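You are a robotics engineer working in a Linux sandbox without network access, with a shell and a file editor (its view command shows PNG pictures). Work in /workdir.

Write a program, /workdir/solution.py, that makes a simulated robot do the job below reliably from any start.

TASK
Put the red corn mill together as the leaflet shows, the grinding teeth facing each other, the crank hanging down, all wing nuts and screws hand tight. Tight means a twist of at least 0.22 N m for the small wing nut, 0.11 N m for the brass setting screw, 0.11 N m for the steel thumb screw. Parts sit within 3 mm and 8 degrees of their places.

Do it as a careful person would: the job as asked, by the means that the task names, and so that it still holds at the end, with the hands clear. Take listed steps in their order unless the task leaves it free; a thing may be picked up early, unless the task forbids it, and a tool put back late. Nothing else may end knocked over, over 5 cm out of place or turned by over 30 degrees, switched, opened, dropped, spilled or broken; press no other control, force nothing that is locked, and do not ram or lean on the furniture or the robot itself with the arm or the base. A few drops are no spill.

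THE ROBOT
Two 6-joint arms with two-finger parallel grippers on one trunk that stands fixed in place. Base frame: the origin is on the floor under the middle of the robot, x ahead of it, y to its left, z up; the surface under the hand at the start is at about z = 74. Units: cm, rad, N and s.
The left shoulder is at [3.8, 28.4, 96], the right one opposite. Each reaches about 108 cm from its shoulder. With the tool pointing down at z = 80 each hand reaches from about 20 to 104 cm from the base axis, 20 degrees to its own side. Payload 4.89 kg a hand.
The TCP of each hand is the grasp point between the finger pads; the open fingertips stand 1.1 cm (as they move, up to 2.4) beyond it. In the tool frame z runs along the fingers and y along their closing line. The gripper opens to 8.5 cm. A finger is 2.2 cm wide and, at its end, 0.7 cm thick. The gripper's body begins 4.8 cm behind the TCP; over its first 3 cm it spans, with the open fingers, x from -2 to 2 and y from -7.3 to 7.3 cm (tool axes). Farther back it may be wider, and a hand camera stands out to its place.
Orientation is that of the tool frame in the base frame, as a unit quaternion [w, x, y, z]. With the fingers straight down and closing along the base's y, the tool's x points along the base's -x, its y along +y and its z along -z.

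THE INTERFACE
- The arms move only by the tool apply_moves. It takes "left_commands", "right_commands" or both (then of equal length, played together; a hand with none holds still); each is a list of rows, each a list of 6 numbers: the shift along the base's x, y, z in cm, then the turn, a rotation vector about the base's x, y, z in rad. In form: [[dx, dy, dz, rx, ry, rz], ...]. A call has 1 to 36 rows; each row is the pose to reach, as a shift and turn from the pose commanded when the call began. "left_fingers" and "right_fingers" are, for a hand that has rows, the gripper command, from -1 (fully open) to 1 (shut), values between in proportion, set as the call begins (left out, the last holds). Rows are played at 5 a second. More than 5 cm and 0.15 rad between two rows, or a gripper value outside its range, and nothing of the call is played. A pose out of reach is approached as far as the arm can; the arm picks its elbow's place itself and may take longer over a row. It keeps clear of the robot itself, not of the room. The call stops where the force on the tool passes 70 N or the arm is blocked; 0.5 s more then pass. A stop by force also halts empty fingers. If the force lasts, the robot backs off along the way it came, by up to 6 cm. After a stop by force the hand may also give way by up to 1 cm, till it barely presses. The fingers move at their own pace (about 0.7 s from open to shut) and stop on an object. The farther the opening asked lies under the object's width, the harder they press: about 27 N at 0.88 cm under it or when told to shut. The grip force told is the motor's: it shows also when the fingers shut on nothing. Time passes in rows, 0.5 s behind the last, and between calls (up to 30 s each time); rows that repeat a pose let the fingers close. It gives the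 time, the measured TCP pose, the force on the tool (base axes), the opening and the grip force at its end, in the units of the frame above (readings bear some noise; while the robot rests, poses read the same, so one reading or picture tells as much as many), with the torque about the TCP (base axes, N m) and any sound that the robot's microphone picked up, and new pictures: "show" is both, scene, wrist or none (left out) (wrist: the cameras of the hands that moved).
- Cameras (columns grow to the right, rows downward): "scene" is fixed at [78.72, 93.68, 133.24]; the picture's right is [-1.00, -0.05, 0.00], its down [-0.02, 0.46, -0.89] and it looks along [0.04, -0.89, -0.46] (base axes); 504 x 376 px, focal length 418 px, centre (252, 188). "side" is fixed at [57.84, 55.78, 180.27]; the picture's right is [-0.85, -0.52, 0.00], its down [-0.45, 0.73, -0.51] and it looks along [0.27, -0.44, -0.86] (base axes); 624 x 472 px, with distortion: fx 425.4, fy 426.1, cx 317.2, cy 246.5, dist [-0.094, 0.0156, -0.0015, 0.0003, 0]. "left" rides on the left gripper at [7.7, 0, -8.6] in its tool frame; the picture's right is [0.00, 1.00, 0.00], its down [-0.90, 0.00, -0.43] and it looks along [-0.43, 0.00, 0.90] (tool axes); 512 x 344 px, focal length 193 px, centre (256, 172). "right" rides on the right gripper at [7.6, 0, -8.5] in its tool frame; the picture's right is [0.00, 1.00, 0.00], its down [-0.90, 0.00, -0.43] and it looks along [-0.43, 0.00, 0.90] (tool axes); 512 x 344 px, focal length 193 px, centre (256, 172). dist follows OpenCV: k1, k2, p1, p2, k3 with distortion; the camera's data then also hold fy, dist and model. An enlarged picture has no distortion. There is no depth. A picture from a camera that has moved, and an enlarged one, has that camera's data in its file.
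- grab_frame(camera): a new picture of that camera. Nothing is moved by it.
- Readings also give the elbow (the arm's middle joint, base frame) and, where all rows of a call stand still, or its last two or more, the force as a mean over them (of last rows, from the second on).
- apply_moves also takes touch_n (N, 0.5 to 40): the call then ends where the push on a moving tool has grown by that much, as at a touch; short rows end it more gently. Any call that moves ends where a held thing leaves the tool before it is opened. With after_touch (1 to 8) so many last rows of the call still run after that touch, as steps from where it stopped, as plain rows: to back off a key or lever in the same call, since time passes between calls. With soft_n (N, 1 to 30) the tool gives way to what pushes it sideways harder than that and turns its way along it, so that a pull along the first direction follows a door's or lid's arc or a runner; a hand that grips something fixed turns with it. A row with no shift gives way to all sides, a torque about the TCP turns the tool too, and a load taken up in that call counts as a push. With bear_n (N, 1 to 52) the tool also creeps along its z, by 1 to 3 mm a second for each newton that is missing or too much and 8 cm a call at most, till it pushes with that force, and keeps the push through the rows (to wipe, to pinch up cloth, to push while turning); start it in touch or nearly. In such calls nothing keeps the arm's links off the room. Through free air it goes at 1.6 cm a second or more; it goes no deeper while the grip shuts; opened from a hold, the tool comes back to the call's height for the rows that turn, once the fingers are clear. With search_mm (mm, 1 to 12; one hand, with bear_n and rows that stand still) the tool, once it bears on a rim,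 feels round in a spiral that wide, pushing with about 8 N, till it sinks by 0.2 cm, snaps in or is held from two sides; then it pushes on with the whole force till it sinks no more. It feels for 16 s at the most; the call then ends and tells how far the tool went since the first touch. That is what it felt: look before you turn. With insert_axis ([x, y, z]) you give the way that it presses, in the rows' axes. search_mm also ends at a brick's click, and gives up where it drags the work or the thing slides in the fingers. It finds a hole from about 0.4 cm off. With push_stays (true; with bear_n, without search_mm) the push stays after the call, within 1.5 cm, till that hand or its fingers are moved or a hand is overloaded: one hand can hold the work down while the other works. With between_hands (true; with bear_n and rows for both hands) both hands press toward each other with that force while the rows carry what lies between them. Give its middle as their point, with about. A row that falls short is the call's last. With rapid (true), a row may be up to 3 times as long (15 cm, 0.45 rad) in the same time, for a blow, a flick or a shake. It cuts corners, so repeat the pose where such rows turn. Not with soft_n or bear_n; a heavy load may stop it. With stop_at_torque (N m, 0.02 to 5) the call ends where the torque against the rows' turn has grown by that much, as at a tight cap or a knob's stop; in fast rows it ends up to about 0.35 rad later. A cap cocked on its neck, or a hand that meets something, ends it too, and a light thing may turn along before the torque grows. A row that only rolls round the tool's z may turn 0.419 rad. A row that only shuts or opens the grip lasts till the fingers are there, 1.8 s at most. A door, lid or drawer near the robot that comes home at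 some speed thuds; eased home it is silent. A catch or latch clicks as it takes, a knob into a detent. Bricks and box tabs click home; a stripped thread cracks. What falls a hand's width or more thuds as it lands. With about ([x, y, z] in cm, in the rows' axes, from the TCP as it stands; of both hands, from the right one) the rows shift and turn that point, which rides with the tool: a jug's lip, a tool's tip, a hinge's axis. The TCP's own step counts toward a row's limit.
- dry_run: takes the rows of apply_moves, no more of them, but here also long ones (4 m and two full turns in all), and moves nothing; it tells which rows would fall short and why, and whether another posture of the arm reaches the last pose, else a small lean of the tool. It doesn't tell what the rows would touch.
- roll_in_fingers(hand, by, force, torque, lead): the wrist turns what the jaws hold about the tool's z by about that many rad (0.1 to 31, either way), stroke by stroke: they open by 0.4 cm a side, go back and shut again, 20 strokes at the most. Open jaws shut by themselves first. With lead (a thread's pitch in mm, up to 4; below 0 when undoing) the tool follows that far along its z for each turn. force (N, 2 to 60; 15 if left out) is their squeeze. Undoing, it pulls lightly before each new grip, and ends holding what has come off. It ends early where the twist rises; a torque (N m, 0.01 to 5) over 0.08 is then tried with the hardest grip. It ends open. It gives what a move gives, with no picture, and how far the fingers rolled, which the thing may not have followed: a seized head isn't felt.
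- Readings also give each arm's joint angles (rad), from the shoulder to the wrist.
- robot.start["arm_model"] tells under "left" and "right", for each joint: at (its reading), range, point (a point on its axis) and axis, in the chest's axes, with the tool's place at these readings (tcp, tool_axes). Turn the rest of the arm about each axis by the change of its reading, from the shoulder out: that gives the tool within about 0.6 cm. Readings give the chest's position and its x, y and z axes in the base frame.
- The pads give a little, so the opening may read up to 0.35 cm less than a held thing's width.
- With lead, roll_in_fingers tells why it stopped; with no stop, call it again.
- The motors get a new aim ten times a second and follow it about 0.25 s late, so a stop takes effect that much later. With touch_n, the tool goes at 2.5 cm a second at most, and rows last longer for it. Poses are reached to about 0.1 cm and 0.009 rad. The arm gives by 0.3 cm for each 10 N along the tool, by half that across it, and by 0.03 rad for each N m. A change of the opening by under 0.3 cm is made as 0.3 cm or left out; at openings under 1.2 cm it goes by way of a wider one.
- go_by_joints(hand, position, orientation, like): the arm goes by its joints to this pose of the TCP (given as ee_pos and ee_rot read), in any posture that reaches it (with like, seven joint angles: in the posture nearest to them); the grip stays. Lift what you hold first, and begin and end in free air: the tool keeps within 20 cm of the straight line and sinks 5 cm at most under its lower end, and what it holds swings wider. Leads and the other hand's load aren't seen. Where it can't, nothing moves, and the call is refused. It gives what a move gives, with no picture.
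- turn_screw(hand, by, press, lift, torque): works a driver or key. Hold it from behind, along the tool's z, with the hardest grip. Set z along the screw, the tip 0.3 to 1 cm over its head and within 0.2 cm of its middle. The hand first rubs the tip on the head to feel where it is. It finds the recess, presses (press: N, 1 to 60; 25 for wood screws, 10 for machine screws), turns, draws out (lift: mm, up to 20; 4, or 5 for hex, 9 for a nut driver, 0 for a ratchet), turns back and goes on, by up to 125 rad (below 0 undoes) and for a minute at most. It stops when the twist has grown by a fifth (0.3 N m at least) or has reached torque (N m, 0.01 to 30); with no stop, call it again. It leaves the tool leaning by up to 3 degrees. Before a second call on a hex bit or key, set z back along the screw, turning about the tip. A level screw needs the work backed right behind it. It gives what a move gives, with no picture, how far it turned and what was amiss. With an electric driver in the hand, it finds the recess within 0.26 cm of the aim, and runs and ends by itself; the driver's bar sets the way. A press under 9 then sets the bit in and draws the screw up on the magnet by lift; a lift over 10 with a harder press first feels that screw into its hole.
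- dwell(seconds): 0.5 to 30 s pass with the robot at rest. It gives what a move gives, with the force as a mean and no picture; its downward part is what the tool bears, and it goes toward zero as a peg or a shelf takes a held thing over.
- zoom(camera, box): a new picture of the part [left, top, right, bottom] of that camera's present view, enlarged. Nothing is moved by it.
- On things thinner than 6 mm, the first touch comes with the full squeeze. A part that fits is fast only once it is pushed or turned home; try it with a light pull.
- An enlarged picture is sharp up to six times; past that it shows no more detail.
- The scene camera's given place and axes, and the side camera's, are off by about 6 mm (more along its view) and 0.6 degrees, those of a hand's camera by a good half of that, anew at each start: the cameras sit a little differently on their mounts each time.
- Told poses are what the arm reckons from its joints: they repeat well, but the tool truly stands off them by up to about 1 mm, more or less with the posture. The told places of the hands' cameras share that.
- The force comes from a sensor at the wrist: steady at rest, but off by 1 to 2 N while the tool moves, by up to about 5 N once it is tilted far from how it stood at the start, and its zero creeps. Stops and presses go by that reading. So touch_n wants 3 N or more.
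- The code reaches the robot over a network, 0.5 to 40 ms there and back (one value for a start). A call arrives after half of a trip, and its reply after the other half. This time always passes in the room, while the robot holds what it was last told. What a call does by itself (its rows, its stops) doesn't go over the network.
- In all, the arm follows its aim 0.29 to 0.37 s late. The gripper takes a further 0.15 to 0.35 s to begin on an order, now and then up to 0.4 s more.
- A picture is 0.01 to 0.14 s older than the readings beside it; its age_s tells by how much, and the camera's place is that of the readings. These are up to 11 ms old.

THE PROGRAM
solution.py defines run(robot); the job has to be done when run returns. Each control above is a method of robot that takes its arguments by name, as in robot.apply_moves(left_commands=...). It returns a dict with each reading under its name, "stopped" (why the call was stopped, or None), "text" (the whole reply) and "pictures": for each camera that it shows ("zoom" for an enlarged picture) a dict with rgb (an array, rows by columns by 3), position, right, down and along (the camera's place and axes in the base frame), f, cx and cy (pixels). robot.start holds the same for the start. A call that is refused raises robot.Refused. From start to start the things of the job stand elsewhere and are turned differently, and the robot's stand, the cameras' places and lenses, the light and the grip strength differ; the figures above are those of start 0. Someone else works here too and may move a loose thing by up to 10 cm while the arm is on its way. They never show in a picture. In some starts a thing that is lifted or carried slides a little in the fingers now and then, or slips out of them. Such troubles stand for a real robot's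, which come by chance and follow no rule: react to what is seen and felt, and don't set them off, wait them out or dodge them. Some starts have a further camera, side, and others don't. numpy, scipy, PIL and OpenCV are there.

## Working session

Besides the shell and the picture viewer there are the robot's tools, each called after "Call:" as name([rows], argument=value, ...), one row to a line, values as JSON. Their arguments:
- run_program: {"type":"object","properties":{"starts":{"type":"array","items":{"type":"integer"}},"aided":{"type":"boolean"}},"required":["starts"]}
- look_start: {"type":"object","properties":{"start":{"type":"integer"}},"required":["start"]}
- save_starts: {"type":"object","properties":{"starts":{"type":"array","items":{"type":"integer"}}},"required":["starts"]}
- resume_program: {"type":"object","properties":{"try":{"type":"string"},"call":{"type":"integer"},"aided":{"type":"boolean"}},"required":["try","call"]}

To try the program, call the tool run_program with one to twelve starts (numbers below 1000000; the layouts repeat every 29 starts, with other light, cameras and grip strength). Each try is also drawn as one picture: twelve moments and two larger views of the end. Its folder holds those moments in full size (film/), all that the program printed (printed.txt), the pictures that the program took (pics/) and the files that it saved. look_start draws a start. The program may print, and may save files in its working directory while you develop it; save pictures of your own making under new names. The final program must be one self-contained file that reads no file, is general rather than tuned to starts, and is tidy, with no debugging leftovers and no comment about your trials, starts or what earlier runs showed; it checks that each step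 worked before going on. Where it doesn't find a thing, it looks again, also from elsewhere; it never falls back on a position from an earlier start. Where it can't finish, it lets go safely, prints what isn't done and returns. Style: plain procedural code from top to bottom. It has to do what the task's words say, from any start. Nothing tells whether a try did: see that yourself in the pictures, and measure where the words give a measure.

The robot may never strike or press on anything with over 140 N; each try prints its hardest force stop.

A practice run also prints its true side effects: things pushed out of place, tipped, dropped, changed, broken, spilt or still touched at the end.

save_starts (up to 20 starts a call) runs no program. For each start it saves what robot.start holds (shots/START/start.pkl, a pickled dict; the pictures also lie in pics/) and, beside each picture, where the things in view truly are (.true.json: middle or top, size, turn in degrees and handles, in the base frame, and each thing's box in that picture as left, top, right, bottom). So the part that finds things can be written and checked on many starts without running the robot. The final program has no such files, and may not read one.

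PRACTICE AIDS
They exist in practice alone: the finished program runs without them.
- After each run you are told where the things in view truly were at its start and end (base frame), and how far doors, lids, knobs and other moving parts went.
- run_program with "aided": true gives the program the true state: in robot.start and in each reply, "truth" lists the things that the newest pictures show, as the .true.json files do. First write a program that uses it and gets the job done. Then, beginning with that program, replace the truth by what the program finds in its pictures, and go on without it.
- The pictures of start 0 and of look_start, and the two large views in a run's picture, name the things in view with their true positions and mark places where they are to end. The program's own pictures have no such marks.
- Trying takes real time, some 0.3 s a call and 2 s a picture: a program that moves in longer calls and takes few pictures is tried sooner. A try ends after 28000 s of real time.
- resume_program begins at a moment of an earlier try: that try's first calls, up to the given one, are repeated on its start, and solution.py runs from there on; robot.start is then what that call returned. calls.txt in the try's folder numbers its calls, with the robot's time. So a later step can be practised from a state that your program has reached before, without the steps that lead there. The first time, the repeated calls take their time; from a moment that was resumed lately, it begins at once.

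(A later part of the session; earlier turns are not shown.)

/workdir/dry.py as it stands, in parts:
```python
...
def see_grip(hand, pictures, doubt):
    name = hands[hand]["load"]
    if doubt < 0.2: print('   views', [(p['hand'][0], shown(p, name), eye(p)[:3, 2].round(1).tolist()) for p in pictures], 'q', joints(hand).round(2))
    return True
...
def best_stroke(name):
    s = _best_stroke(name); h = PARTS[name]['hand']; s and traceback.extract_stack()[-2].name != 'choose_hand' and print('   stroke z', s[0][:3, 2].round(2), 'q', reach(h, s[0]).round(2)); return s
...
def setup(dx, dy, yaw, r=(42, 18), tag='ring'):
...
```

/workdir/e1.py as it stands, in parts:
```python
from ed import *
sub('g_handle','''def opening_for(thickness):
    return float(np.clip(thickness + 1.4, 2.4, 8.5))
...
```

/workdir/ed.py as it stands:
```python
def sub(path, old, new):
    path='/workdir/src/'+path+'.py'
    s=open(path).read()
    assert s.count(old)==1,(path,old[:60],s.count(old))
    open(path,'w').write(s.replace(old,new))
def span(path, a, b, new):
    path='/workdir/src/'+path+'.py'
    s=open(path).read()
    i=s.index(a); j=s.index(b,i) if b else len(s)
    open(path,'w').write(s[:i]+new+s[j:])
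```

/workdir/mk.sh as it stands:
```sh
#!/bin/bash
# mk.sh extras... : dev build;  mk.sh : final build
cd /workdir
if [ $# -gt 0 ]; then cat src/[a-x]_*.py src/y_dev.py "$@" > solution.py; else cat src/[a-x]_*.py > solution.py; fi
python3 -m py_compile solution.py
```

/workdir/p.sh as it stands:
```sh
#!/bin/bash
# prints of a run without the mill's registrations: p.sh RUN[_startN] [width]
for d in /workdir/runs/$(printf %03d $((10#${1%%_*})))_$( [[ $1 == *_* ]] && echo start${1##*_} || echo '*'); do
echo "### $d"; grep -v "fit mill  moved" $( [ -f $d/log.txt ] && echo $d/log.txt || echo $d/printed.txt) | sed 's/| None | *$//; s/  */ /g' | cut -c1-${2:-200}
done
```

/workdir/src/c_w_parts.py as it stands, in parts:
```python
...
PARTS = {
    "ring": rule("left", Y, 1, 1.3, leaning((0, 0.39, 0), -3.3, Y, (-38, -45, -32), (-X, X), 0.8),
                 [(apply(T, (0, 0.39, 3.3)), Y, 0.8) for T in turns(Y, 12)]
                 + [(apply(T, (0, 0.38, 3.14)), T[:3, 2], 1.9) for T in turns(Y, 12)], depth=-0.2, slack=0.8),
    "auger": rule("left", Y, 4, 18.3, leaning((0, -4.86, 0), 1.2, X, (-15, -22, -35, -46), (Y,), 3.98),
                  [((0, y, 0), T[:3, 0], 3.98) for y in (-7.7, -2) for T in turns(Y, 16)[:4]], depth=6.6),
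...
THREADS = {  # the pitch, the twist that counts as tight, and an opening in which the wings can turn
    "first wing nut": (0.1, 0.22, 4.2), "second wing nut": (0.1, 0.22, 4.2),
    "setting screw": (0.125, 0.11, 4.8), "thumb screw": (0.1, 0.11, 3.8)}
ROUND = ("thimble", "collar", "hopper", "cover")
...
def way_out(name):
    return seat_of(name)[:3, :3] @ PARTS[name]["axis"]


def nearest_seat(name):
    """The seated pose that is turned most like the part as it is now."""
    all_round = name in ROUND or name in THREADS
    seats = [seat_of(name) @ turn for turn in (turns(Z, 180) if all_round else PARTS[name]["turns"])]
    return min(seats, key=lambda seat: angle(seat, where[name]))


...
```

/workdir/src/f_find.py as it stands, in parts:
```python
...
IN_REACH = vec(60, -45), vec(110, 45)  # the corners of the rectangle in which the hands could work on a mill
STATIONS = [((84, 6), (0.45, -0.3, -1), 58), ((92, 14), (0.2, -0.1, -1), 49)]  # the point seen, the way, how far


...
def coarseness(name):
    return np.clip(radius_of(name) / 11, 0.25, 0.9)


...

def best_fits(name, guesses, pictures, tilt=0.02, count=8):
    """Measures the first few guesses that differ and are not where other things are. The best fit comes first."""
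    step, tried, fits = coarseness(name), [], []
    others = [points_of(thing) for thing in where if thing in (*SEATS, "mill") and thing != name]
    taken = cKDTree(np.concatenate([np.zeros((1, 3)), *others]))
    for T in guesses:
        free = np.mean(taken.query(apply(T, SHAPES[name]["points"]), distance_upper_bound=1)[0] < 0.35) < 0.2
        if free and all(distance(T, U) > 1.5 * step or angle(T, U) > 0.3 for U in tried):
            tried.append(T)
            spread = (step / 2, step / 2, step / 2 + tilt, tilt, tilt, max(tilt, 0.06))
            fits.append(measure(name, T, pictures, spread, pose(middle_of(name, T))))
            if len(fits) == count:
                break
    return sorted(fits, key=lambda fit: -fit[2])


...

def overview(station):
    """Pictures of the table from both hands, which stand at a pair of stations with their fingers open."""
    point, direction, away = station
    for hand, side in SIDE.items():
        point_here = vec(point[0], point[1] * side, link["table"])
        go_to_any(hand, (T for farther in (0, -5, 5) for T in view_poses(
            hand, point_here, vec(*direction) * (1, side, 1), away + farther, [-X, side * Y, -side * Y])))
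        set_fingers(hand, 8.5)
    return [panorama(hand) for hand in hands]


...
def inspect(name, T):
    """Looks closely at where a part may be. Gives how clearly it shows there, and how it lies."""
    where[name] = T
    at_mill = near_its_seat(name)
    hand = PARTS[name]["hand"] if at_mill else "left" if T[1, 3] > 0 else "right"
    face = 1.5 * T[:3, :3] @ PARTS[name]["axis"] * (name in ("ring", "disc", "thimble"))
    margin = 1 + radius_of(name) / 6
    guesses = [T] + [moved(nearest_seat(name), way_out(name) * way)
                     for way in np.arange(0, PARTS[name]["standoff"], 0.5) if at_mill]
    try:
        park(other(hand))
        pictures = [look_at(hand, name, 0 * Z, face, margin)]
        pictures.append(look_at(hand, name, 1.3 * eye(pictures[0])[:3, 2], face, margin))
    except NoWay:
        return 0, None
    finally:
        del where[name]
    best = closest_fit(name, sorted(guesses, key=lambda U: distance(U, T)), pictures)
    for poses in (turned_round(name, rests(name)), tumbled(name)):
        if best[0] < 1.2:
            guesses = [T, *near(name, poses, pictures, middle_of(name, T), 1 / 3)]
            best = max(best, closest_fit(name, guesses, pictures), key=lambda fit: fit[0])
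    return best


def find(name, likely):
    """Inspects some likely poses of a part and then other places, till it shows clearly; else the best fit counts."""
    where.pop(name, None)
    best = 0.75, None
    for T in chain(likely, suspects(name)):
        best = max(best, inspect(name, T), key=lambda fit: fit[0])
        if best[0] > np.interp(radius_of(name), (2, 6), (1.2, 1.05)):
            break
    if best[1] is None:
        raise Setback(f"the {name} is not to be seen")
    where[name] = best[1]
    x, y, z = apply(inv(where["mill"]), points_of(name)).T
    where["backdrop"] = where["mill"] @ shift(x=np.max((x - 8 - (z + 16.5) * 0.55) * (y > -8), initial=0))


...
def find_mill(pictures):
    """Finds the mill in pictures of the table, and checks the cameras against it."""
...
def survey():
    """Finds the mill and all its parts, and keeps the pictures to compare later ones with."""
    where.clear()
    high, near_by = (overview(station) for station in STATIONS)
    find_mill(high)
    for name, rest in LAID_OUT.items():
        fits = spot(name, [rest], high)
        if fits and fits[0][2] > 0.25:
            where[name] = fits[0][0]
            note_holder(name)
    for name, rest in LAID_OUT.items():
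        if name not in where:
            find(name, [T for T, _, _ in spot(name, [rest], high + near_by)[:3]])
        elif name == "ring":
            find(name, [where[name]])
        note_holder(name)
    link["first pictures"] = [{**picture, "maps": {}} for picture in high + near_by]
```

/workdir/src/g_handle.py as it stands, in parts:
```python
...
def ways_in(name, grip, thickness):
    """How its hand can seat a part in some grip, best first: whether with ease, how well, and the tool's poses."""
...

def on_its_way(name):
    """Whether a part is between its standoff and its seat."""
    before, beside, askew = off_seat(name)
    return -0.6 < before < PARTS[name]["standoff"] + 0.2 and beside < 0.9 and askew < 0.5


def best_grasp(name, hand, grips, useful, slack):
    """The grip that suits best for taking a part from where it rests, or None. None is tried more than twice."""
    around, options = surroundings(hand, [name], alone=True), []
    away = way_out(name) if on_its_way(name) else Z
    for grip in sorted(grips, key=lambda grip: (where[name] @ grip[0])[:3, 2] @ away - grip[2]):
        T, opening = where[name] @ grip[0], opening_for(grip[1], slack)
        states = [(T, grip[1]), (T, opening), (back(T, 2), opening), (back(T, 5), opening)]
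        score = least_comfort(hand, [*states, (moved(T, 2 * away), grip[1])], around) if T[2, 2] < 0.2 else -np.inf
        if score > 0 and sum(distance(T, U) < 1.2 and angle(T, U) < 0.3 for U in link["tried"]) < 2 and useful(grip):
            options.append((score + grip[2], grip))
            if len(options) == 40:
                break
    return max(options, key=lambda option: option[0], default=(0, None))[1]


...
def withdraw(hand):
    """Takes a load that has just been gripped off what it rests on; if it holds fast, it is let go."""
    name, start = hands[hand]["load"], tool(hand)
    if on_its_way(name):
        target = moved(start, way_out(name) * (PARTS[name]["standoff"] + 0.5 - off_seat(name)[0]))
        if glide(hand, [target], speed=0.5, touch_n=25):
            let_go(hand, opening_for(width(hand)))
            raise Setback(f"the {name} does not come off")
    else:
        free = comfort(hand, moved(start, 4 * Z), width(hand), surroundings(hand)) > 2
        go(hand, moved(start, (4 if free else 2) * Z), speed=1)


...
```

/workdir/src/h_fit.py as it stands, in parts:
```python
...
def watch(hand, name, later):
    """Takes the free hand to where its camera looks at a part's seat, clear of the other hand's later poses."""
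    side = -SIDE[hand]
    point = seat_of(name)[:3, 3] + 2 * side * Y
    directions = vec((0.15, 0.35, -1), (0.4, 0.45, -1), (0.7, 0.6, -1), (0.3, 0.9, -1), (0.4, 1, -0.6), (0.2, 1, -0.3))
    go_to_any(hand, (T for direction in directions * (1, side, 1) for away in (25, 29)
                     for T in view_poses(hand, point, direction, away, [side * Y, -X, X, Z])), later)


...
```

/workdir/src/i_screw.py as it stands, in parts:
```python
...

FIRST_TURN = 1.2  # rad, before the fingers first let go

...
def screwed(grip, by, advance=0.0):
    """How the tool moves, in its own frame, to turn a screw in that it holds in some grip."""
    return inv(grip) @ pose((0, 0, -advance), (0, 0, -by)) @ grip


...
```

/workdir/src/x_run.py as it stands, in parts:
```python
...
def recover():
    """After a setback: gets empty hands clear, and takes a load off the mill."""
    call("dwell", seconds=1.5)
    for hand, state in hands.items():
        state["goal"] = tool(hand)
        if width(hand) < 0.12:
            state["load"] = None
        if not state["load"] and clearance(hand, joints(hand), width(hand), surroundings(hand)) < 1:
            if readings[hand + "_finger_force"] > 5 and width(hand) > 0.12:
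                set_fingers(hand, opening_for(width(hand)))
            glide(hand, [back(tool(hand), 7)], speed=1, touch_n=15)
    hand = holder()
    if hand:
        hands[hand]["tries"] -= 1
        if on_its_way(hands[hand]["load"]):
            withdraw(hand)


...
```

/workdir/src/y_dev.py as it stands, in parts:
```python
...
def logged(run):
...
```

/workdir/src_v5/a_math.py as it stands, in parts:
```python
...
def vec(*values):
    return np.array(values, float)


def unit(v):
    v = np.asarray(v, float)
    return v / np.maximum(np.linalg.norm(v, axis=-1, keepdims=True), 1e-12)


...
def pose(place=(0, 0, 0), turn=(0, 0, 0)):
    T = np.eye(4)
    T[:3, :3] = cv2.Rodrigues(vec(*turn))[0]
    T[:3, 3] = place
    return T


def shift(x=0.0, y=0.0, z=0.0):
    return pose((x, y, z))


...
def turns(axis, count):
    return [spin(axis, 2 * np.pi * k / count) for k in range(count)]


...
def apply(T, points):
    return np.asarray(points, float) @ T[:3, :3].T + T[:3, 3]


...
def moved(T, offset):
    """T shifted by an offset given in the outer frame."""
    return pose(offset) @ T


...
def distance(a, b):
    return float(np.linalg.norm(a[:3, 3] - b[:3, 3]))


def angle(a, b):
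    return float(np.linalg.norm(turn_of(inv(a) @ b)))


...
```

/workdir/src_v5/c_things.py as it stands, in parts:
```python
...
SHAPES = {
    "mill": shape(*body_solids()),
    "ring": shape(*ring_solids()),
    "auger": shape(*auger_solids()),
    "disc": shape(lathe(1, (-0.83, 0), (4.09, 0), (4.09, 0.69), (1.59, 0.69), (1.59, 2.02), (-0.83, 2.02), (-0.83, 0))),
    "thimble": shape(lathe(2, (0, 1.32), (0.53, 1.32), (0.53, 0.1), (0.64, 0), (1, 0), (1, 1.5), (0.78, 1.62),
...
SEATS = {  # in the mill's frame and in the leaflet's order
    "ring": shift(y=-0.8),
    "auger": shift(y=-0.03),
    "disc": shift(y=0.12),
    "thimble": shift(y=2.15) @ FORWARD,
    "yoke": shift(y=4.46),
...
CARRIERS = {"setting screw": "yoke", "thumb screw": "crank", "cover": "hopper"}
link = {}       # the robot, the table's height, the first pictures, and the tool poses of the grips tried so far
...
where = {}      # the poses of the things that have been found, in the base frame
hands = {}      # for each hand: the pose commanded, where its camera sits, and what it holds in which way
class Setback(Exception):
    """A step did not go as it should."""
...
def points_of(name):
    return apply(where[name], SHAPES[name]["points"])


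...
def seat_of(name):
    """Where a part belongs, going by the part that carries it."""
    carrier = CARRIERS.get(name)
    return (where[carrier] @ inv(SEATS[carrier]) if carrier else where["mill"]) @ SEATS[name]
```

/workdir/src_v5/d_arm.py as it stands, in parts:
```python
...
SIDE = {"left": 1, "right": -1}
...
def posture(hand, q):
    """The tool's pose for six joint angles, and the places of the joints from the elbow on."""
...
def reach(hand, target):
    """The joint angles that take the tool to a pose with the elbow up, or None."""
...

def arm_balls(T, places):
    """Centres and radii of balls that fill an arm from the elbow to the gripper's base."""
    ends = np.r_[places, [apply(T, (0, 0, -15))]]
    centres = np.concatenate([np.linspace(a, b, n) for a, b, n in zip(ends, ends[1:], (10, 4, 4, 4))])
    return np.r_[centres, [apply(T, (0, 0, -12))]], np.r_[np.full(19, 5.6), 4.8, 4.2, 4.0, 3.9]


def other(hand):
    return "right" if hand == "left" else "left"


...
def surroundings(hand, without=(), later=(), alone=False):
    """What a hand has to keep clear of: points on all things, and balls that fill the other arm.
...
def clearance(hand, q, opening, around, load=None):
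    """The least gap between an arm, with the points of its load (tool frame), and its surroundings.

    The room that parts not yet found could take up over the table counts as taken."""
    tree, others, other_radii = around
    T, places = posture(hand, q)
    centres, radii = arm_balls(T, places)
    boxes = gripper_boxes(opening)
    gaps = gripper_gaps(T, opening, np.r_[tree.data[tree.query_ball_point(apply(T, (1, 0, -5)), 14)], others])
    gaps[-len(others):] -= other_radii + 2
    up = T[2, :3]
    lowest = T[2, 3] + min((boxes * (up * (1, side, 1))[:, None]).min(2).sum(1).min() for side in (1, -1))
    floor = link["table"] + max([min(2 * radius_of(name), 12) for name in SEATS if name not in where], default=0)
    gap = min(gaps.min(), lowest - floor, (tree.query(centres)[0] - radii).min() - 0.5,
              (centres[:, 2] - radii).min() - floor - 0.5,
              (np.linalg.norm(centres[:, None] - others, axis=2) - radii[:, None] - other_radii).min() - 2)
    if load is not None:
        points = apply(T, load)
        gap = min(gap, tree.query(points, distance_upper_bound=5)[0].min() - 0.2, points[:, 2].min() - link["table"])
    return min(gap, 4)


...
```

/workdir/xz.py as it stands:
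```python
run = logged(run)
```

View /workdir/v/a.png

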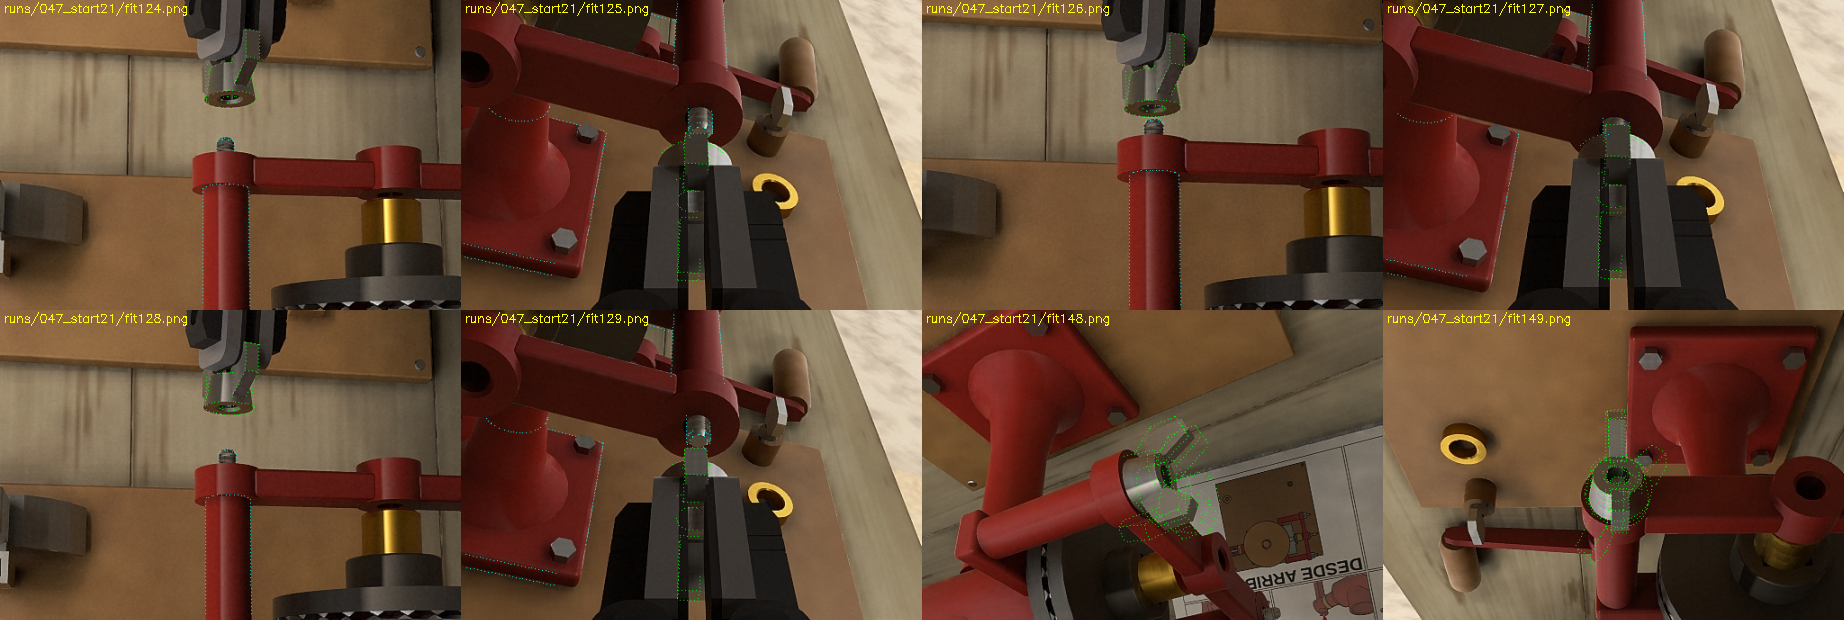

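```bash
cd /workdir && cp -r src src_v6 && cat > /tmp/e.py <<'E'
import sys; sys.path.insert(0,'/workdir')
from ed import *
span('d_arm','def arm_balls','def other(hand)','''def arm_balls(T, places):
    """Centres and radii of balls that fill an arm from the elbow to the gripper's base, with the joints' caps."""
    ends = np.r_[places, [apply(T, (0, 0, -15))]]
    links = [np.linspace(a + 2 * unit(a - b), b, n) for a, b, n in zip(ends, ends[1:], (10, 5, 4, 4))]
    return np.concatenate([*links, [apply(T, (0, 0, -12))]]), np.r_[np.full(20, 5.6), 5.2, 4.3, 4.0, 3.9]


''')
sub('d_arm','''(tree.query(centres)[0] - radii).min() - 0.5,
              (centres[:, 2] - radii).min() - floor - 0.5,''','''(tree.query(centres)[0] - radii).min() - 0.8,
              (centres[:, 2] - radii).min() - floor - 0.8,''')
sub('f_find','''STATIONS = [((84, 6), (0.45, -0.3, -1), 58), ((92, 14), (0.2, -0.1, -1), 49)]  # the point seen, the way, how far
''','''STATIONS = [((-1.5, 6), (0.45, -0.3, -1), 58), ((6.5, 14), (0.2, -0.1, -1), 49)]  # the point seen, the way, how far
''')
span('f_find','def overview','        go_to_any','''def overview(station):
    """Pictures of the table from both hands, which stand at stations either side of the mill with open fingers."""
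    point, direction, away = station
    middle = where["mill"][:2, 3] if "mill" in where else np.mean(IN_REACH, 0)
    for hand, side in SIDE.items():
        point_here = np.r_[middle + vec(*point) * (1, side), link["table"]]
''')
sub('f_find','''    high, near_by = (overview(station) for station in STATIONS)
    find_mill(high)
''','''    find_mill(overview(STATIONS[0]))
    high, near_by = (overview(station) for station in STATIONS)
''')
sub('f_find','best = 0.75, None','best = 0.8, None')
span('f_find','def best_fits','            tried.append','''def best_fits(name, guesses, pictures, tilt=0.02, count=8):
    """Measures the first few guesses that differ and are not where other things are. The best fit comes first."""
    step, tried, fits = coarseness(name), [], []
    others = [points_of(thing) for thing in where if thing in (*SEATS, "mill") and thing != name]
    taken = cKDTree(np.concatenate([np.zeros((1, 3)), *others]))
    for T in guesses:
        free = np.mean(taken.query(apply(T, SHAPES[name]["points"]), distance_upper_bound=1)[0] < 0.35) < 0.2
        if (free or on_its_way(name, T)) and all(distance(T, U) > 1.5 * step or angle(T, U) > 0.3 for U in tried):
''')
span('f_find','    guesses = [T] + [moved(nearest_seat','    try:','''    wings = turns(Z, 8)[:4] if name in THREADS else [shift()]
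    guesses = [T] + [moved(nearest_seat(name) @ turn, way_out(name) * way) for turn in wings
                     for way in np.arange(0, PARTS[name]["standoff"], 0.5) if at_mill]
''')
span('c_w_parts','def nearest_seat',None,'''def has_seat(name):
    return name in SEATS and CARRIERS.get(name, "mill") in where


def nearest_seat(name, T=None):
    """The seated pose that is turned most like the part, as it is now or at some pose."""
    all_round = name in ROUND or name in THREADS
    seats = [seat_of(name) @ turn for turn in (turns(Z, 180) if all_round else PARTS[name]["turns"])]
    return min(seats, key=lambda seat: angle(seat, where[name] if T is None else T))


def off_seat(name, T=None):
    """How far a part stands before its seat, how far beside the way there, and how much askew."""
    T = where[name] if T is None else T
    seat, out = nearest_seat(name, T), way_out(name)
    offset = (T - seat)[:3, 3]
    return offset @ out, np.linalg.norm(np.cross(offset, out)), angle(seat, T)


def on_its_way(name, T):
    """Whether a part at some pose is between its standoff and its seat."""
    if not has_seat(name) or distance(T, seat_of(name)) > PARTS[name]["standoff"] + 1:
        return False
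    before, beside, askew = off_seat(name, T)
    return -0.6 < before < PARTS[name]["standoff"] + 0.2 and beside < 0.9 and askew < (0.8 if name == "auger" else 0.5)


def near_its_seat(name):
    if not has_seat(name):
        return False
    before, beside, _ = off_seat(name)
    return -2 < before < PARTS[name]["standoff"] + 4 and beside < 4 and where[name][2, 3] > link["table"] + 12


''')
span('g_handle','def on_its_way','def best_grasp','')
sub('g_handle','way_out(name) if on_its_way(name) else Z','way_out(name) if on_its_way(name, where[name]) else Z')
sub('g_handle','    if on_its_way(name):','    if on_its_way(name, where[name]):')
sub('x_run','''        if on_its_way(hands[hand]["load"]):''','''        name = hands[hand]["load"]
        if on_its_way(name, where[name]):''')
E
python3 /tmp/e.py && grep -n "on_its_way" src/* xd.py | cut -c1-150 && ./mk.sh xz.py && (python3 dry.py 0 -20 0 > /tmp/d1.txt 2>&1 & python3 dry.py 0 0 0 > /tmp/d2.txt 2>&1; wait); cat /tmp/d1.txt | grep -v views | cut -c1-170; echo; grep -E "==|SETB|!!|stroke|let go|Error" /tmp/d2.txt | cut -c1-170
```

```text
src/c_w_parts.py:117:def on_its_way(name, T):
src/f_find.py:78:        if (free or on_its_way(name, T)) and all(distance(T, U) > 1.5 * step or angle(T, U) > 0.3 for U in tried):
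src/g_handle.py:129:    away = way_out(name) if on_its_way(name, where[name]) else Z
src/g_handle.py:205:    if on_its_way(name, where[name]):
src/x_run.py:55:        if on_its_way(name, where[name]):
   eyes []
   eyes [('l', [0.8, -0.3, -0.6]), ('l', [0.4, -0.4, -0.8]), ('l', [0.3, -0.9, -0.3]), ('l', [0.4, -0.6, -0.7]), ('r', [0.7, 0.2, -0.7]), ('r', [0.0, 0.1, -1.0]), ('r', [
== ring
   close left tries 2 z [ 0.62  0.   -0.79] x [-0.79 -0.01 -0.62]
   let go left z [ 0.61 -0.   -0.79] q [0.64 1.15 0.54 2.24 1.94 0.53] gap -0.40 off [-0.2  0.   0. ]
   cpu 7
== auger
   close left tries 2 z [-0.01 -0.72 -0.69] x [-0.02  0.69 -0.72]
   let go left z [-0.   -0.72 -0.69] q [ 0.33  1.26  0.43  2.01  0.82 -1.11] gap 0.35 off [6.6 0.  0. ]
   close left tries 0 z [-0.   -0.71 -0.71] x [-0.    0.71 -0.71]
   let go left z [-0.   -0.71 -0.71] q [ 0.34  1.26  0.4   1.98  0.84 -1.11] gap 0.14 off [-0.5  0.   0. ]
   cpu 8
== disc
   close left tries 2 z [ 0.   -0.67 -0.74] x [-0.    0.74 -0.67]
   let go left z [-0.   -0.67 -0.74] q [ 0.35  1.27  0.35  1.92  0.89 -1.12] gap 0.44 off [-0.5  0.   0. ]
   cpu 5
== thimble
   close left tries 2 z [ 0.   -0.71 -0.71] x [ 0.    0.71 -0.71]
   let go left z [ 0.35 -0.71 -0.61] q [0.35 1.07 0.95 2.77 0.99 1.94] gap -0.29 off [-0.3  0.   0. ]
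   cpu 14
== yoke
   close left tries 2 z [ 0.46 -0.01 -0.89] x [-0.89 -0.01 -0.46]
   let go left z [ 0.47 -0.   -0.88] q [0.54 1.12 0.56 2.11 1.81 0.49] gap 0.03 off [0.85 0.   0.  ]
   cpu 3
== first wing nut
   close left tries 2 z [-0.    0.14 -0.99] x [-0.02  0.99  0.14]
   let go left z [ 0.06 -0.99 -0.13] q [ 0.21  1.28  0.92  3.32  0.29 -0.85] gap 0.32 off [0.19 0.   0.  ]
   stroke z [ 0.06 -0.99 -0.14] q [0.21 1.28 0.93 3.3  0.3  2.42]
the first wing nut takes a twist of 0.60 N m
   cpu 7
== second wing nut
   close left tries -2 z [ 0.  0. -1.] x [-1. -0. -0.]
  #174 put down second wing nut [87.9 12.7 73.4] [-0.   -0.   -1.54]
Traceback (most recent call last):
  File "/workdir/dry.py", line 111, in <module>
    job(sys.argv[4:])
    ~~~^^^^^^^^^^^^^^
  File "/workdir/dry.py", line 100, in job
    try: _assemble(name, False)
         ~~~~~~~~~^^^^^^^^^^^^^
  File "<string>", line 23, in assemble
  File "<string>", line 330, in bring_into_grip
  File "<string>", line 224, in find
  File "<string>", line 211, in inspect
  File "<string>", line 52, in g
  File "<string>", line 185, in closest_fit
  File "<string>", line 179, in best_turn
  File "<string>", line 175, in merit
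  File "<string>", line 175, in <genexpr>
  File "<string>", line 165, in evidence
  File "<string>", line 116, in edge_offsets
KeyError: 'image'

== ring
   let go left z [ 0.61 -0.   -0.79] q [0.42 0.78 1.26 2.66 1.82 0.34] gap -1.52 off [-0.2  0.   0. ]
== auger
   let go left z [-0.   -0.38 -0.93] q [ 0.21  0.99  0.75  1.82  1.19 -1.35] gap 0.43 off [6.6 0.  0. ]
   let go left z [-0.   -0.58 -0.82] q [ 0.15  0.95  0.88  1.94  0.96 -1.39] gap 0.11 off [-0.5  0.   0. ]
== disc
   let go left z [-0.   -0.58 -0.82] q [ 0.15  0.95  0.89  1.94  0.96 -1.39] gap 0.45 off [-0.5  0.   0. ]
== thimble
   let go left z [-0.   -0.71 -0.71] q [0.08 0.93 0.99 2.   0.79 1.69] gap 0.09 off [-0.3  0.   0. ]
== yoke
   let go left z [ 0.34 -0.   -0.94] q [0.31 0.83 1.06 2.22 1.67 0.29] gap 0.02 off [0.85 0.   0.  ]
== first wing nut
   let go left z [-0. -1.  0.] q [-0.06  1.09  0.89  0.36  0.06  0.33] gap 0.91 off [0.19 0.   0.01]
   stroke z [-0. -1.  0.] q [-0.06  1.09  0.89  0.36  0.06  1.52]
== second wing nut
   let go left z [ 0.11 -0.99 -0.08] q [-0.05  1.27  0.89  2.79  0.1   1.27] gap 0.99 off [0.19 0.   0.  ]
   stroke z [-0.   -1.   -0.08] q [-0.05  1.19  0.74  1.35  0.09  2.56]
   !! joint jump 0.50 left glide go
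   !! joint jump 0.65 left glide go
   stroke z [-0. -1.  0.] q [-0.06  1.09  0.89  0.36  0.06  1.52]
== setting screw
   let go left z [-0. -1.  0.] q [-0.06  1.29  0.48  0.15  0.06  0.33] gap 1.20 off [0.18 0.   0.01]
   stroke z [-0.   -1.   -0.03] q [-0.06  1.12  0.83  0.81  0.06  2.27]
== collar
   let go right z [ 0.25  0.86 -0.44] q [-0.11  0.87  1.4   2.6   0.48 -1.78] gap 0.76 off [-0.3  0.   0. ]
== crank
   let go right z [ 0.86 -0.   -0.5 ] q [0.23 0.92 1.61 3.56 1.77 0.11] gap 0.49 off [-0.3  0.   0. ]
== thumb screw
   let go right z [-0. -0. -1.] q [ 0.16  0.91  0.7   1.61  1.57 -1.25] gap -0.19 off [0.19 0.   0.01]
   stroke z [-0. -0. -1.] q [ 0.16  0.91  0.7   1.61  1.57 -2.46]
== guard
   let go left z [-0.   -0.34 -0.94] q [ 0.23  1.    0.56  1.63  1.23 -1.33] gap 0.89 off [-0.3  0.   0. ]
== hopper
   let go right z [-0. -0. -1.] q [0.25 0.83 0.62 1.44 1.57 1.3 ] gap 0.78 off [-0.3  0.   0. ]
== cover
   let go right z [ 0.57 -0.   -0.82] q [0.33 0.65 1.12 2.34 1.76 0.27] gap 0.54 off [-0.3  0.   0. ]
```

```bash
cd /workdir && cat > /tmp/a.py <<'E'
import sys; sys.argv=['x']
exec(open('/workdir/dry.py').read())
setup(0,-20,0)
for n in list(SEATS)[:6]: where[n]=seat_of(n)
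name='second wing nut'
around=surroundings('left',[name],alone=True)
for gi,(g,t) in enumerate(PARTS[name]['grips']):
    w=ways_in(name,g,t); print(gi,len(w),[(x[0],round(x[1],2)) for x in w[:3]])
    if gi in(3,5,6):
      for k,first in enumerate(turns(Z,24)):
        start=seat_of(name)@first@g
        sw=[moved(start@screwed(g,a),way*Y) for way in (0,4) for a in np.linspace(0,1.2,5)]
        qs=[reach('left',T) for T in sw]
        if all(q is not None for q in qs):
            out=[]
            for q in qs[::2]:
                T,pl=posture('left',q); c,r=arm_balls(T,pl); d=around[0].query(c)[0]-r
                out.append(f"{clearance('left',q,1.75,around):.1f}/{d.min():.1f}@{d.argmin()} z{pl[2,2]:.0f} e{q[2]:.2f}")
            print('   ',k,out)
s=best_stroke(name); print(s and s[0][:3,2])
E
python3 /tmp/a.py
```

```text
0 0 []
1 0 []
2 0 []
3 0 []
    18 ['0.9/9.2@15 z93 e0.28', '0.9/4.5@15 z88 e0.43', '-1.5/-0.7@15 z83 e0.24', '4.0/7.9@15 z91 e0.59', '1.4/2.2@15 z86 e0.57']
4 0 []
5 0 []
    17 ['0.9/11.1@23 z95 e0.52', '0.8/4.7@15 z89 e0.65', '-2.7/-1.9@15 z82 e0.42', '4.0/8.5@15 z92 e0.75', '0.2/1.0@15 z85 e0.72']
    18 ['0.9/10.8@23 z97 e0.34', '0.8/7.7@15 z92 e0.63', '0.0/0.8@15 z85 e0.58', '4.0/11.7@15 z95 e0.68', '3.5/4.3@15 z88 e0.77']
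6 0 []
    17 ['0.9/11.1@23 z95 e0.52', '0.8/4.7@15 z89 e0.65', '-2.7/-1.9@15 z82 e0.42', '4.0/8.5@15 z92 e0.75', '0.2/1.0@15 z85 e0.72']
    18 ['0.9/10.8@23 z97 e0.34', '0.8/7.7@15 z92 e0.63', '0.0/0.8@15 z85 e0.58', '4.0/11.7@15 z95 e0.68', '3.5/4.3@15 z88 e0.77']
   stroke z [ 0.12 -0.97 -0.19] q [0.19 1.58 0.2  2.79 0.37 2.58]
[ 0.117 -0.974 -0.192]
```

```bash
cd /workdir && python3 - <<'E'
from ed import *
sub('i_screw','FIRST_TURN = 1.2','FIRST_TURN = 0.8')
E
./mk.sh xz.py && (python3 dry.py 0 -20 0 first second setting collar crank thumb guard hopper cover > /tmp/d1.txt 2>&1 & python3 dry.py 0 0 0 first second setting > /tmp/d2.txt 2>&1; wait); cat /tmp/d1.txt | grep -v views | cut -c1-170; echo; grep -E "==|SETB|!!|stroke|let go|Error" /tmp/d2.txt | cut -c1-170
```

```text
== first wing nut
   close left tries 2 z [-0.    0.14 -0.99] x [-0.02  0.99  0.14]
   let go left z [ 0.04 -0.99 -0.13] q [ 0.21  1.28  0.92  3.27  0.28 -0.76] gap 0.80 off [0.22 0.   0.  ]
   stroke z [ 0.06 -0.99 -0.14] q [0.21 1.28 0.93 3.3  0.3  2.42]
the first wing nut takes a twist of 0.60 N m
   cpu 7
== second wing nut
   close left tries 2 z [ 0.01 -0.39 -0.92] x [-0.03  0.92 -0.39]
   let go left z [ 0.34 -0.92 -0.19] q [0.22 1.4  0.63 3.26 0.6  1.77] gap 1.02 off [0.22 0.   0.01]
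   stroke z [ 0.12 -0.97 -0.19] q [0.19 1.58 0.2  2.79 0.37 2.58]
the second wing nut takes a twist of 0.60 N m
   stroke z [ 0.06 -0.99 -0.14] q [0.21 1.28 0.93 3.3  0.3  2.42]
the first wing nut takes a twist of 0.60 N m
   cpu 7
== setting screw
   close left tries 2 z [-0.   -0.28 -0.96] x [-0.    0.96 -0.28]
   let go left z [ 0.2  -0.96 -0.19] q [0.21 1.3  0.83 3.25 0.46 1.92] gap 1.00 off [0.22 0.   0.  ]
   stroke z [ 0.06 -0.99 -0.14] q [0.2  1.42 0.6  3.1  0.29 2.39]
the setting screw takes a twist of 0.60 N m
   cpu 7
== collar
   close right tries 2 z [ 0.25  0.43 -0.87] x [0.43 0.75 0.5 ]
   let go right z [ 0.43  0.87 -0.25] q [-0.4   0.87  1.53  2.62  0.26 -2.45] gap 0.76 off [-0.3  0.   0. ]
   cpu 7
== crank
   close right tries 2 z [-0.5  -0.03 -0.86] x [-0.86 -0.02  0.5 ]
   let go right z [ 0.86 -0.   -0.5 ] q [-0.12  0.85  1.79  3.68  1.47 -0.06] gap 0.49 off [-0.3  0.   0. ]
   cpu 5
== thumb screw
   close right tries 2 z [ 0. -0. -1.] x [ 0.  1. -0.]
   let go right z [-0. -0. -1.] q [-0.09  0.78  0.94  1.71  1.57 -1.64] gap 1.21 off [0.22 0.   0.01]
   stroke z [-0. -0. -1.] q [-0.09  0.78  0.94  1.72  1.57 -2.44]
the thumb screw takes a twist of 0.60 N m
   cpu 16
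== guard
   close right tries 2 z [ 0.   -0.37 -0.93] x [-0.01  0.93 -0.37]
   let go right z [-0.   -0.34 -0.94] q [0.22 0.98 0.54 1.44 1.91 1.8 ] gap 0.27 off [-0.3  0.   0. ]
   cpu 3
== hopper
   close right tries 2 z [ 0.   -0.01 -1.  ] x [ 0.86  0.51 -0.  ]
   let go right z [-0. -0. -1.] q [0.04 0.63 0.97 1.59 1.57 1.61] gap 2.24 off [-0.3  0.   0. ]
   cpu 4
== cover
   close right tries 2 z [ 0.57  0.01 -0.82] x [-0.82 -0.01 -0.57]
   let go right z [ 0.28  0.49 -0.82] q [-0.15  0.55  1.19  1.99  1.01 -1.12] gap 2.77 off [-0.3  0.   0. ]
   cpu 7

== first wing nut
   let go left z [-0. -1.  0.] q [-0.06  1.09  0.89  0.36  0.06  0.73] gap 0.95 off [0.22 0.   0.  ]
   stroke z [-0. -1.  0.] q [-0.06  1.09  0.89  0.36  0.06  1.52]
== second wing nut
   let go left z [ 0.07 -0.99 -0.12] q [-0.05  1.17  0.95  2.27  0.12  1.19] gap 1.02 off [0.22 0.   0.01]
   stroke z [-0.   -1.   -0.08] q [-0.05  1.19  0.74  1.35  0.09  2.56]
   !! joint jump 0.52 left glide go
   stroke z [-0. -1.  0.] q [-0.06  1.09  0.89  0.36  0.06  1.52]
== setting screw
   let go left z [-0. -1.  0.] q [-0.06  1.28  0.48  0.15  0.06  0.73] gap 1.24 off [0.22 0.   0.  ]
   stroke z [-0.   -1.   -0.03] q [-0.06  1.12  0.83  0.81  0.06  2.27]
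```

```bash
cd /workdir && cat > xs.py <<'E'
_assemble2 = assemble
def assemble(name, again):
    _assemble2(name, again)
    if not again and abs(where["mill"][1, 3]) < 5:
        raise Setback("forced after seating " + name)
run = logged(run)
E
./mk.sh xs.py
```

```text
(no output)
```

Call:
run_program(starts=[21,7], aided=true)

```text
start 21: the program ran to its end; ended at 1666 s after 787 calls; force stops 0; side effects: none; picture: runs/048_start21/film.png
truly, at the start (base frame, cm): notched grinding ring middle [80.5, 14.9, 79.0], turned 90.0 degrees; feed auger middle [70.2, 7.4, 77.8], turned 0.0 degrees; hubbed grinding disc middle [80.5, 8.6, 79.1], turned 90.0 degrees; brass thrust thimble middle [82.2, -18.8, 75.8], turned -96.0 degrees; bridge yoke middle [81.1, 5.1, 76.1], turned 91.0 degrees; brass shaft collar middle [70.5, -29.4, 75.4], turned -88.0 degrees; mill crank middle [73.3, -44.2, 75.4], turned -96.0 degrees; arched plate guard middle [70.5, -15.0, 77.6], turned -90.0 degrees; funnel hopper middle [69.1, -66.7, 79.4], turned -85.0 degrees; wooden hopper cover middle [91.3, -61.4, 76.0], turned -72.0 degrees; small wing nut middle [87.9, 12.4, 75.9], turned -103.0 degrees; small wing nut middle [91.5, 10.2, 75.9], turned -90.0 degrees; brass setting screw middle [91.5, 4.2, 77.2], turned -90.0 degrees; steel thumb screw middle [70.5, -34.5, 77.2], turned -90.0 degrees
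truly, at the end (base frame, cm): notched grinding ring middle [85.5, -20.1, 90.4], turned 89.0 degrees; feed auger middle [85.5, -26.6, 90.4], turned 175.0 degrees; hubbed grinding disc middle [85.5, -18.6, 90.4], turned 175.0 degrees; brass thrust thimble middle [85.5, -16.7, 90.4], turned 0.0 degrees; bridge yoke middle [85.5, -15.0, 90.4], turned -163.0 degrees; brass shaft collar middle [85.5, -33.8, 90.4], turned 180.0 degrees; mill crank middle [85.4, -38.6, 84.7], turned -93.0 degrees; arched plate guard middle [85.5, -20.5, 95.1], turned -90.0 degrees; funnel hopper middle [85.5, -26.0, 99.3], turned -59.0 degrees; wooden hopper cover middle [85.5, -25.9, 105.9], turned 167.0 degrees; small wing nut middle [91.1, -13.8, 90.5], turned 0.0 degrees; small wing nut middle [79.9, -13.8, 90.5], turned 180.0 degrees; brass setting screw middle [85.5, -13.9, 90.4], turned 0.0 degrees; steel thumb screw middle [85.4, -35.6, 93.1], turned -48.0 degrees
the mill is put together

start 7: the program ran to its end; ended at 2312 s after 1058 calls; force stops 0; side effects: none; picture: runs/048_start7/film.png
truly, at the start (base frame, cm): notched grinding ring middle [80.5, 34.9, 79.0], turned 90.0 degrees; feed auger middle [70.2, 27.4, 77.8], turned 0.0 degrees; hubbed grinding disc middle [80.5, 28.6, 79.1], turned 90.0 degrees; brass thrust thimble middle [77.0, -3.2, 75.8], turned -93.0 degrees; bridge yoke middle [80.9, 24.4, 76.1], turned 89.0 degrees; brass shaft collar middle [74.6, -12.4, 75.4], turned -107.0 degrees; mill crank middle [72.4, -27.0, 75.4], turned -100.0 degrees; arched plate guard middle [70.5, 5.0, 77.6], turned -90.0 degrees; funnel hopper middle [73.9, -48.5, 79.4], turned -65.0 degrees; wooden hopper cover middle [91.2, -28.8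, 76.0], turned -96.0 degrees; small wing nut middle [89.6, 36.0, 75.9], turned -97.0 degrees; small wing nut middle [87.5, 30.7, 75.9], turned -74.0 degrees; brass setting screw middle [91.5, 24.2, 77.2], turned -90.0 degrees; steel thumb screw middle [70.5, -14.5, 77.2], turned -90.0 degrees
truly, at the end (base frame, cm): notched grinding ring middle [85.5, -0.1, 90.4], turned 126.0 degrees; feed auger middle [85.5, -6.6, 90.4], turned 14.0 degrees; hubbed grinding disc middle [85.6, 1.4, 90.4], turned 13.0 degrees; brass thrust thimble middle [85.5, 3.3, 90.4], turned 0.0 degrees; bridge yoke middle [85.5, 5.0, 90.4], turned -170.0 degrees; brass shaft collar middle [85.5, -13.8, 90.4], turned 180.0 degrees; mill crank middle [85.3, -18.7, 84.7], turned -93.0 degrees; arched plate guard middle [85.5, -0.5, 95.1], turned -90.0 degrees; funnel hopper middle [85.6, -6.0, 99.3], turned 19.0 degrees; wooden hopper cover middle [85.5, -6.0, 105.9], turned 146.0 degrees; small wing nut middle [91.1, 6.2, 90.5], turned 0.0 degrees; small wing nut middle [79.9, 6.2, 90.5], turned 180.0 degrees; brass setting screw middle [85.5, 6.1, 90.4], turned 0.0 degrees; steel thumb screw middle [85.5, -15.7, 93.1], turned 147.0 degrees
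setback: the fingers miss the wings of the second wing nut
the mill is put together
```

```bash
cd /workdir; ./p.sh 48_21 200 | grep -E "setback|twist|leant|firmly|off seat.*\] found.*" | grep -v "fit mill" | grep -E "setback|twist|leant|firmly|nut|screw" | cut -c1-180; ./p.sh 48_7 200 | grep -E "setback|twist|leant|closest|firmly" | cut -c1-180
```

```text
 #342 firmly True by 0.05 over 0.02 w 0.51 phase 1.09
the first wing nut takes a twist of 0.49 N m
 #445 firmly True by 0.29 over 0.01 w 0.51 phase -0.87
the second wing nut takes a twist of 0.49 N m
 #463 firmly True by 0.19 over 0.02 w 0.51 phase 1.23
the first wing nut takes a twist of 0.52 N m
 #557 firmly True by 0.19 over 0.30 w 0.65 phase -1.54
the setting screw takes a twist of 0.56 N m
 #703 firmly True by 0.29 over 0.13 w 0.61 phase -0.05
the thumb screw takes a twist of 0.39 N m
 #110 closest ring 1.17 of 1 [80.5 34.6 79.1] [ 0.01 -0. 0. ]
 #110 closest ring 1.32 of 115 [80.5 34.6 79.1] [ 0. 0. -0.01]
setback: forced after seating ring
 #141 closest ring 1.30 of 4 [85.5 -0.4 90.4] [0. 0.05 0. ]
setback: forced after seating auger
 #187 closest auger 1.21 of 38 [85.5 0.4 90.5] [ 0. -0.01 -0. ]
setback: forced after seating disc
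 #229 closest disc 1.27 of 9 [85.5 0.5 90.5] [ 0. -0.02 0. ]
setback: forced after seating thimble
 #263 closest thimble 1.47 of 5 [85.5 2.6 90.4] [-0.92 1.58 1.58]
setback: forced after seating yoke
 #299 closest yoke 1.26 of 6 [85.5 4.9 90.5] [ 0. -0. 0.]
 #402 firmly True by 0.32 over -0.04 w 0.63 phase 0.30
the first wing nut takes a twist of 0.44 N m
setback: forced after seating first wing nut
 #413 closest first wing nut 1.37 of 13 [79.9 5.4 90.5] [-0.22 2.11 2.11]
 #431 firmly True by 0.12 over 0.05 w 0.63 phase 0.36
the first wing nut takes a twist of 0.54 N m
 #539 firmly False by 0.37 over -0.01 w 0.59 phase -1.40
 #543 firmly True by 0.06 over 0.01 w 0.63 phase -1.34
the second wing nut takes a twist of 0.48 N m
 #563 firmly True by 0.25 over -0.02 w 0.63 phase 0.51
the first wing nut takes a twist of 0.46 N m
setback: forced after seating second wing nut
 #572 closest second wing nut 1.35 of 13 [91.1 5.4 90.5] [-1.27 1.1 1.11]
 #596 firmly False by 0.39 over -0.25 w 0.55 phase -1.03
 #611 firmly False by 0.39 over -0.48 w 0.0 phase -0.64
setback: the fingers miss the wings of the second wing nut
 #620 closest second wing nut 1.30 of 13 [91.1 5.4 90.5] [-1.12 -1.33 -1.33]
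 #635 firmly True by 0.11 over 0.01 w 0.63 phase -1.28
the second wing nut takes a twist of 0.51 N m
 #650 firmly True by 0.10 over 0.02 w 0.63 phase 0.52
the first wing nut takes a twist of 0.53 N m
 #746 firmly True by 0.31 over 0.02 w 0.59 phase 0.01
the setting screw takes a twist of 0.28 N m
setback: forced after seating setting screw
 #756 closest setting screw 1.25 of 21 [85.5 4.2 90.5] [-0. 2.24 2.2 ]
 #767 firmly True by 0.02 over 0.15 w 0.59 phase 0.02
the setting screw takes a twist of 0.43 N m
setback: forced after seating collar
 #802 closest collar 1.54 of 10 [ 85.6 -13.2 90.4] [ 1.21 1.21 -1.22]
setback: forced after seating crank
 #835 closest crank 1.28 of 8 [ 85.6 -15.3 90.4] [ 0.04 -0. 0.01]
 #928 firmly True by 0.29 over 0.28 w 0.59 phase -0.03
the thumb screw takes a twist of 0.52 N m
setback: forced after seating thumb screw
 #938 closest thumb screw 1.39 of 21 [ 85.5 -15.5 91. ] [ 0.02 -0.05 2.57]
 #949 firmly True by 0.02 over 0.17 w 0.59 phase -0.02
the thumb screw takes a twist of 0.41 N m
setback: forced after seating guard
 #986 closest guard 1.26 of 6 [85.5 -1.9 94.6] [-0.04 0.01 -0. ]
setback: forced after seating hopper
 #1023 closest hopper 1.20 of 6 [85.6 -5.9 94. ] [-0. -0.01 1.49]
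 #1023 closest hopper 1.22 of 115 [85.6 -5.9 93.9] [ 0.01 -0.01 0.03]
setback: forced after seating cover
 #1055 closest cover 1.19 of 4 [ 85.5 -5.9 103.9] [ 0. -0. -1.97]
 #1055 closest cover 1.19 of 223 [ 85.5 -5.9 103.9] [ 0. -0. -1.97]
 #1055 closest cover 1.20 of 1501 [ 85.5 -5.9 103.9] [-0. -0. 1.96]
```

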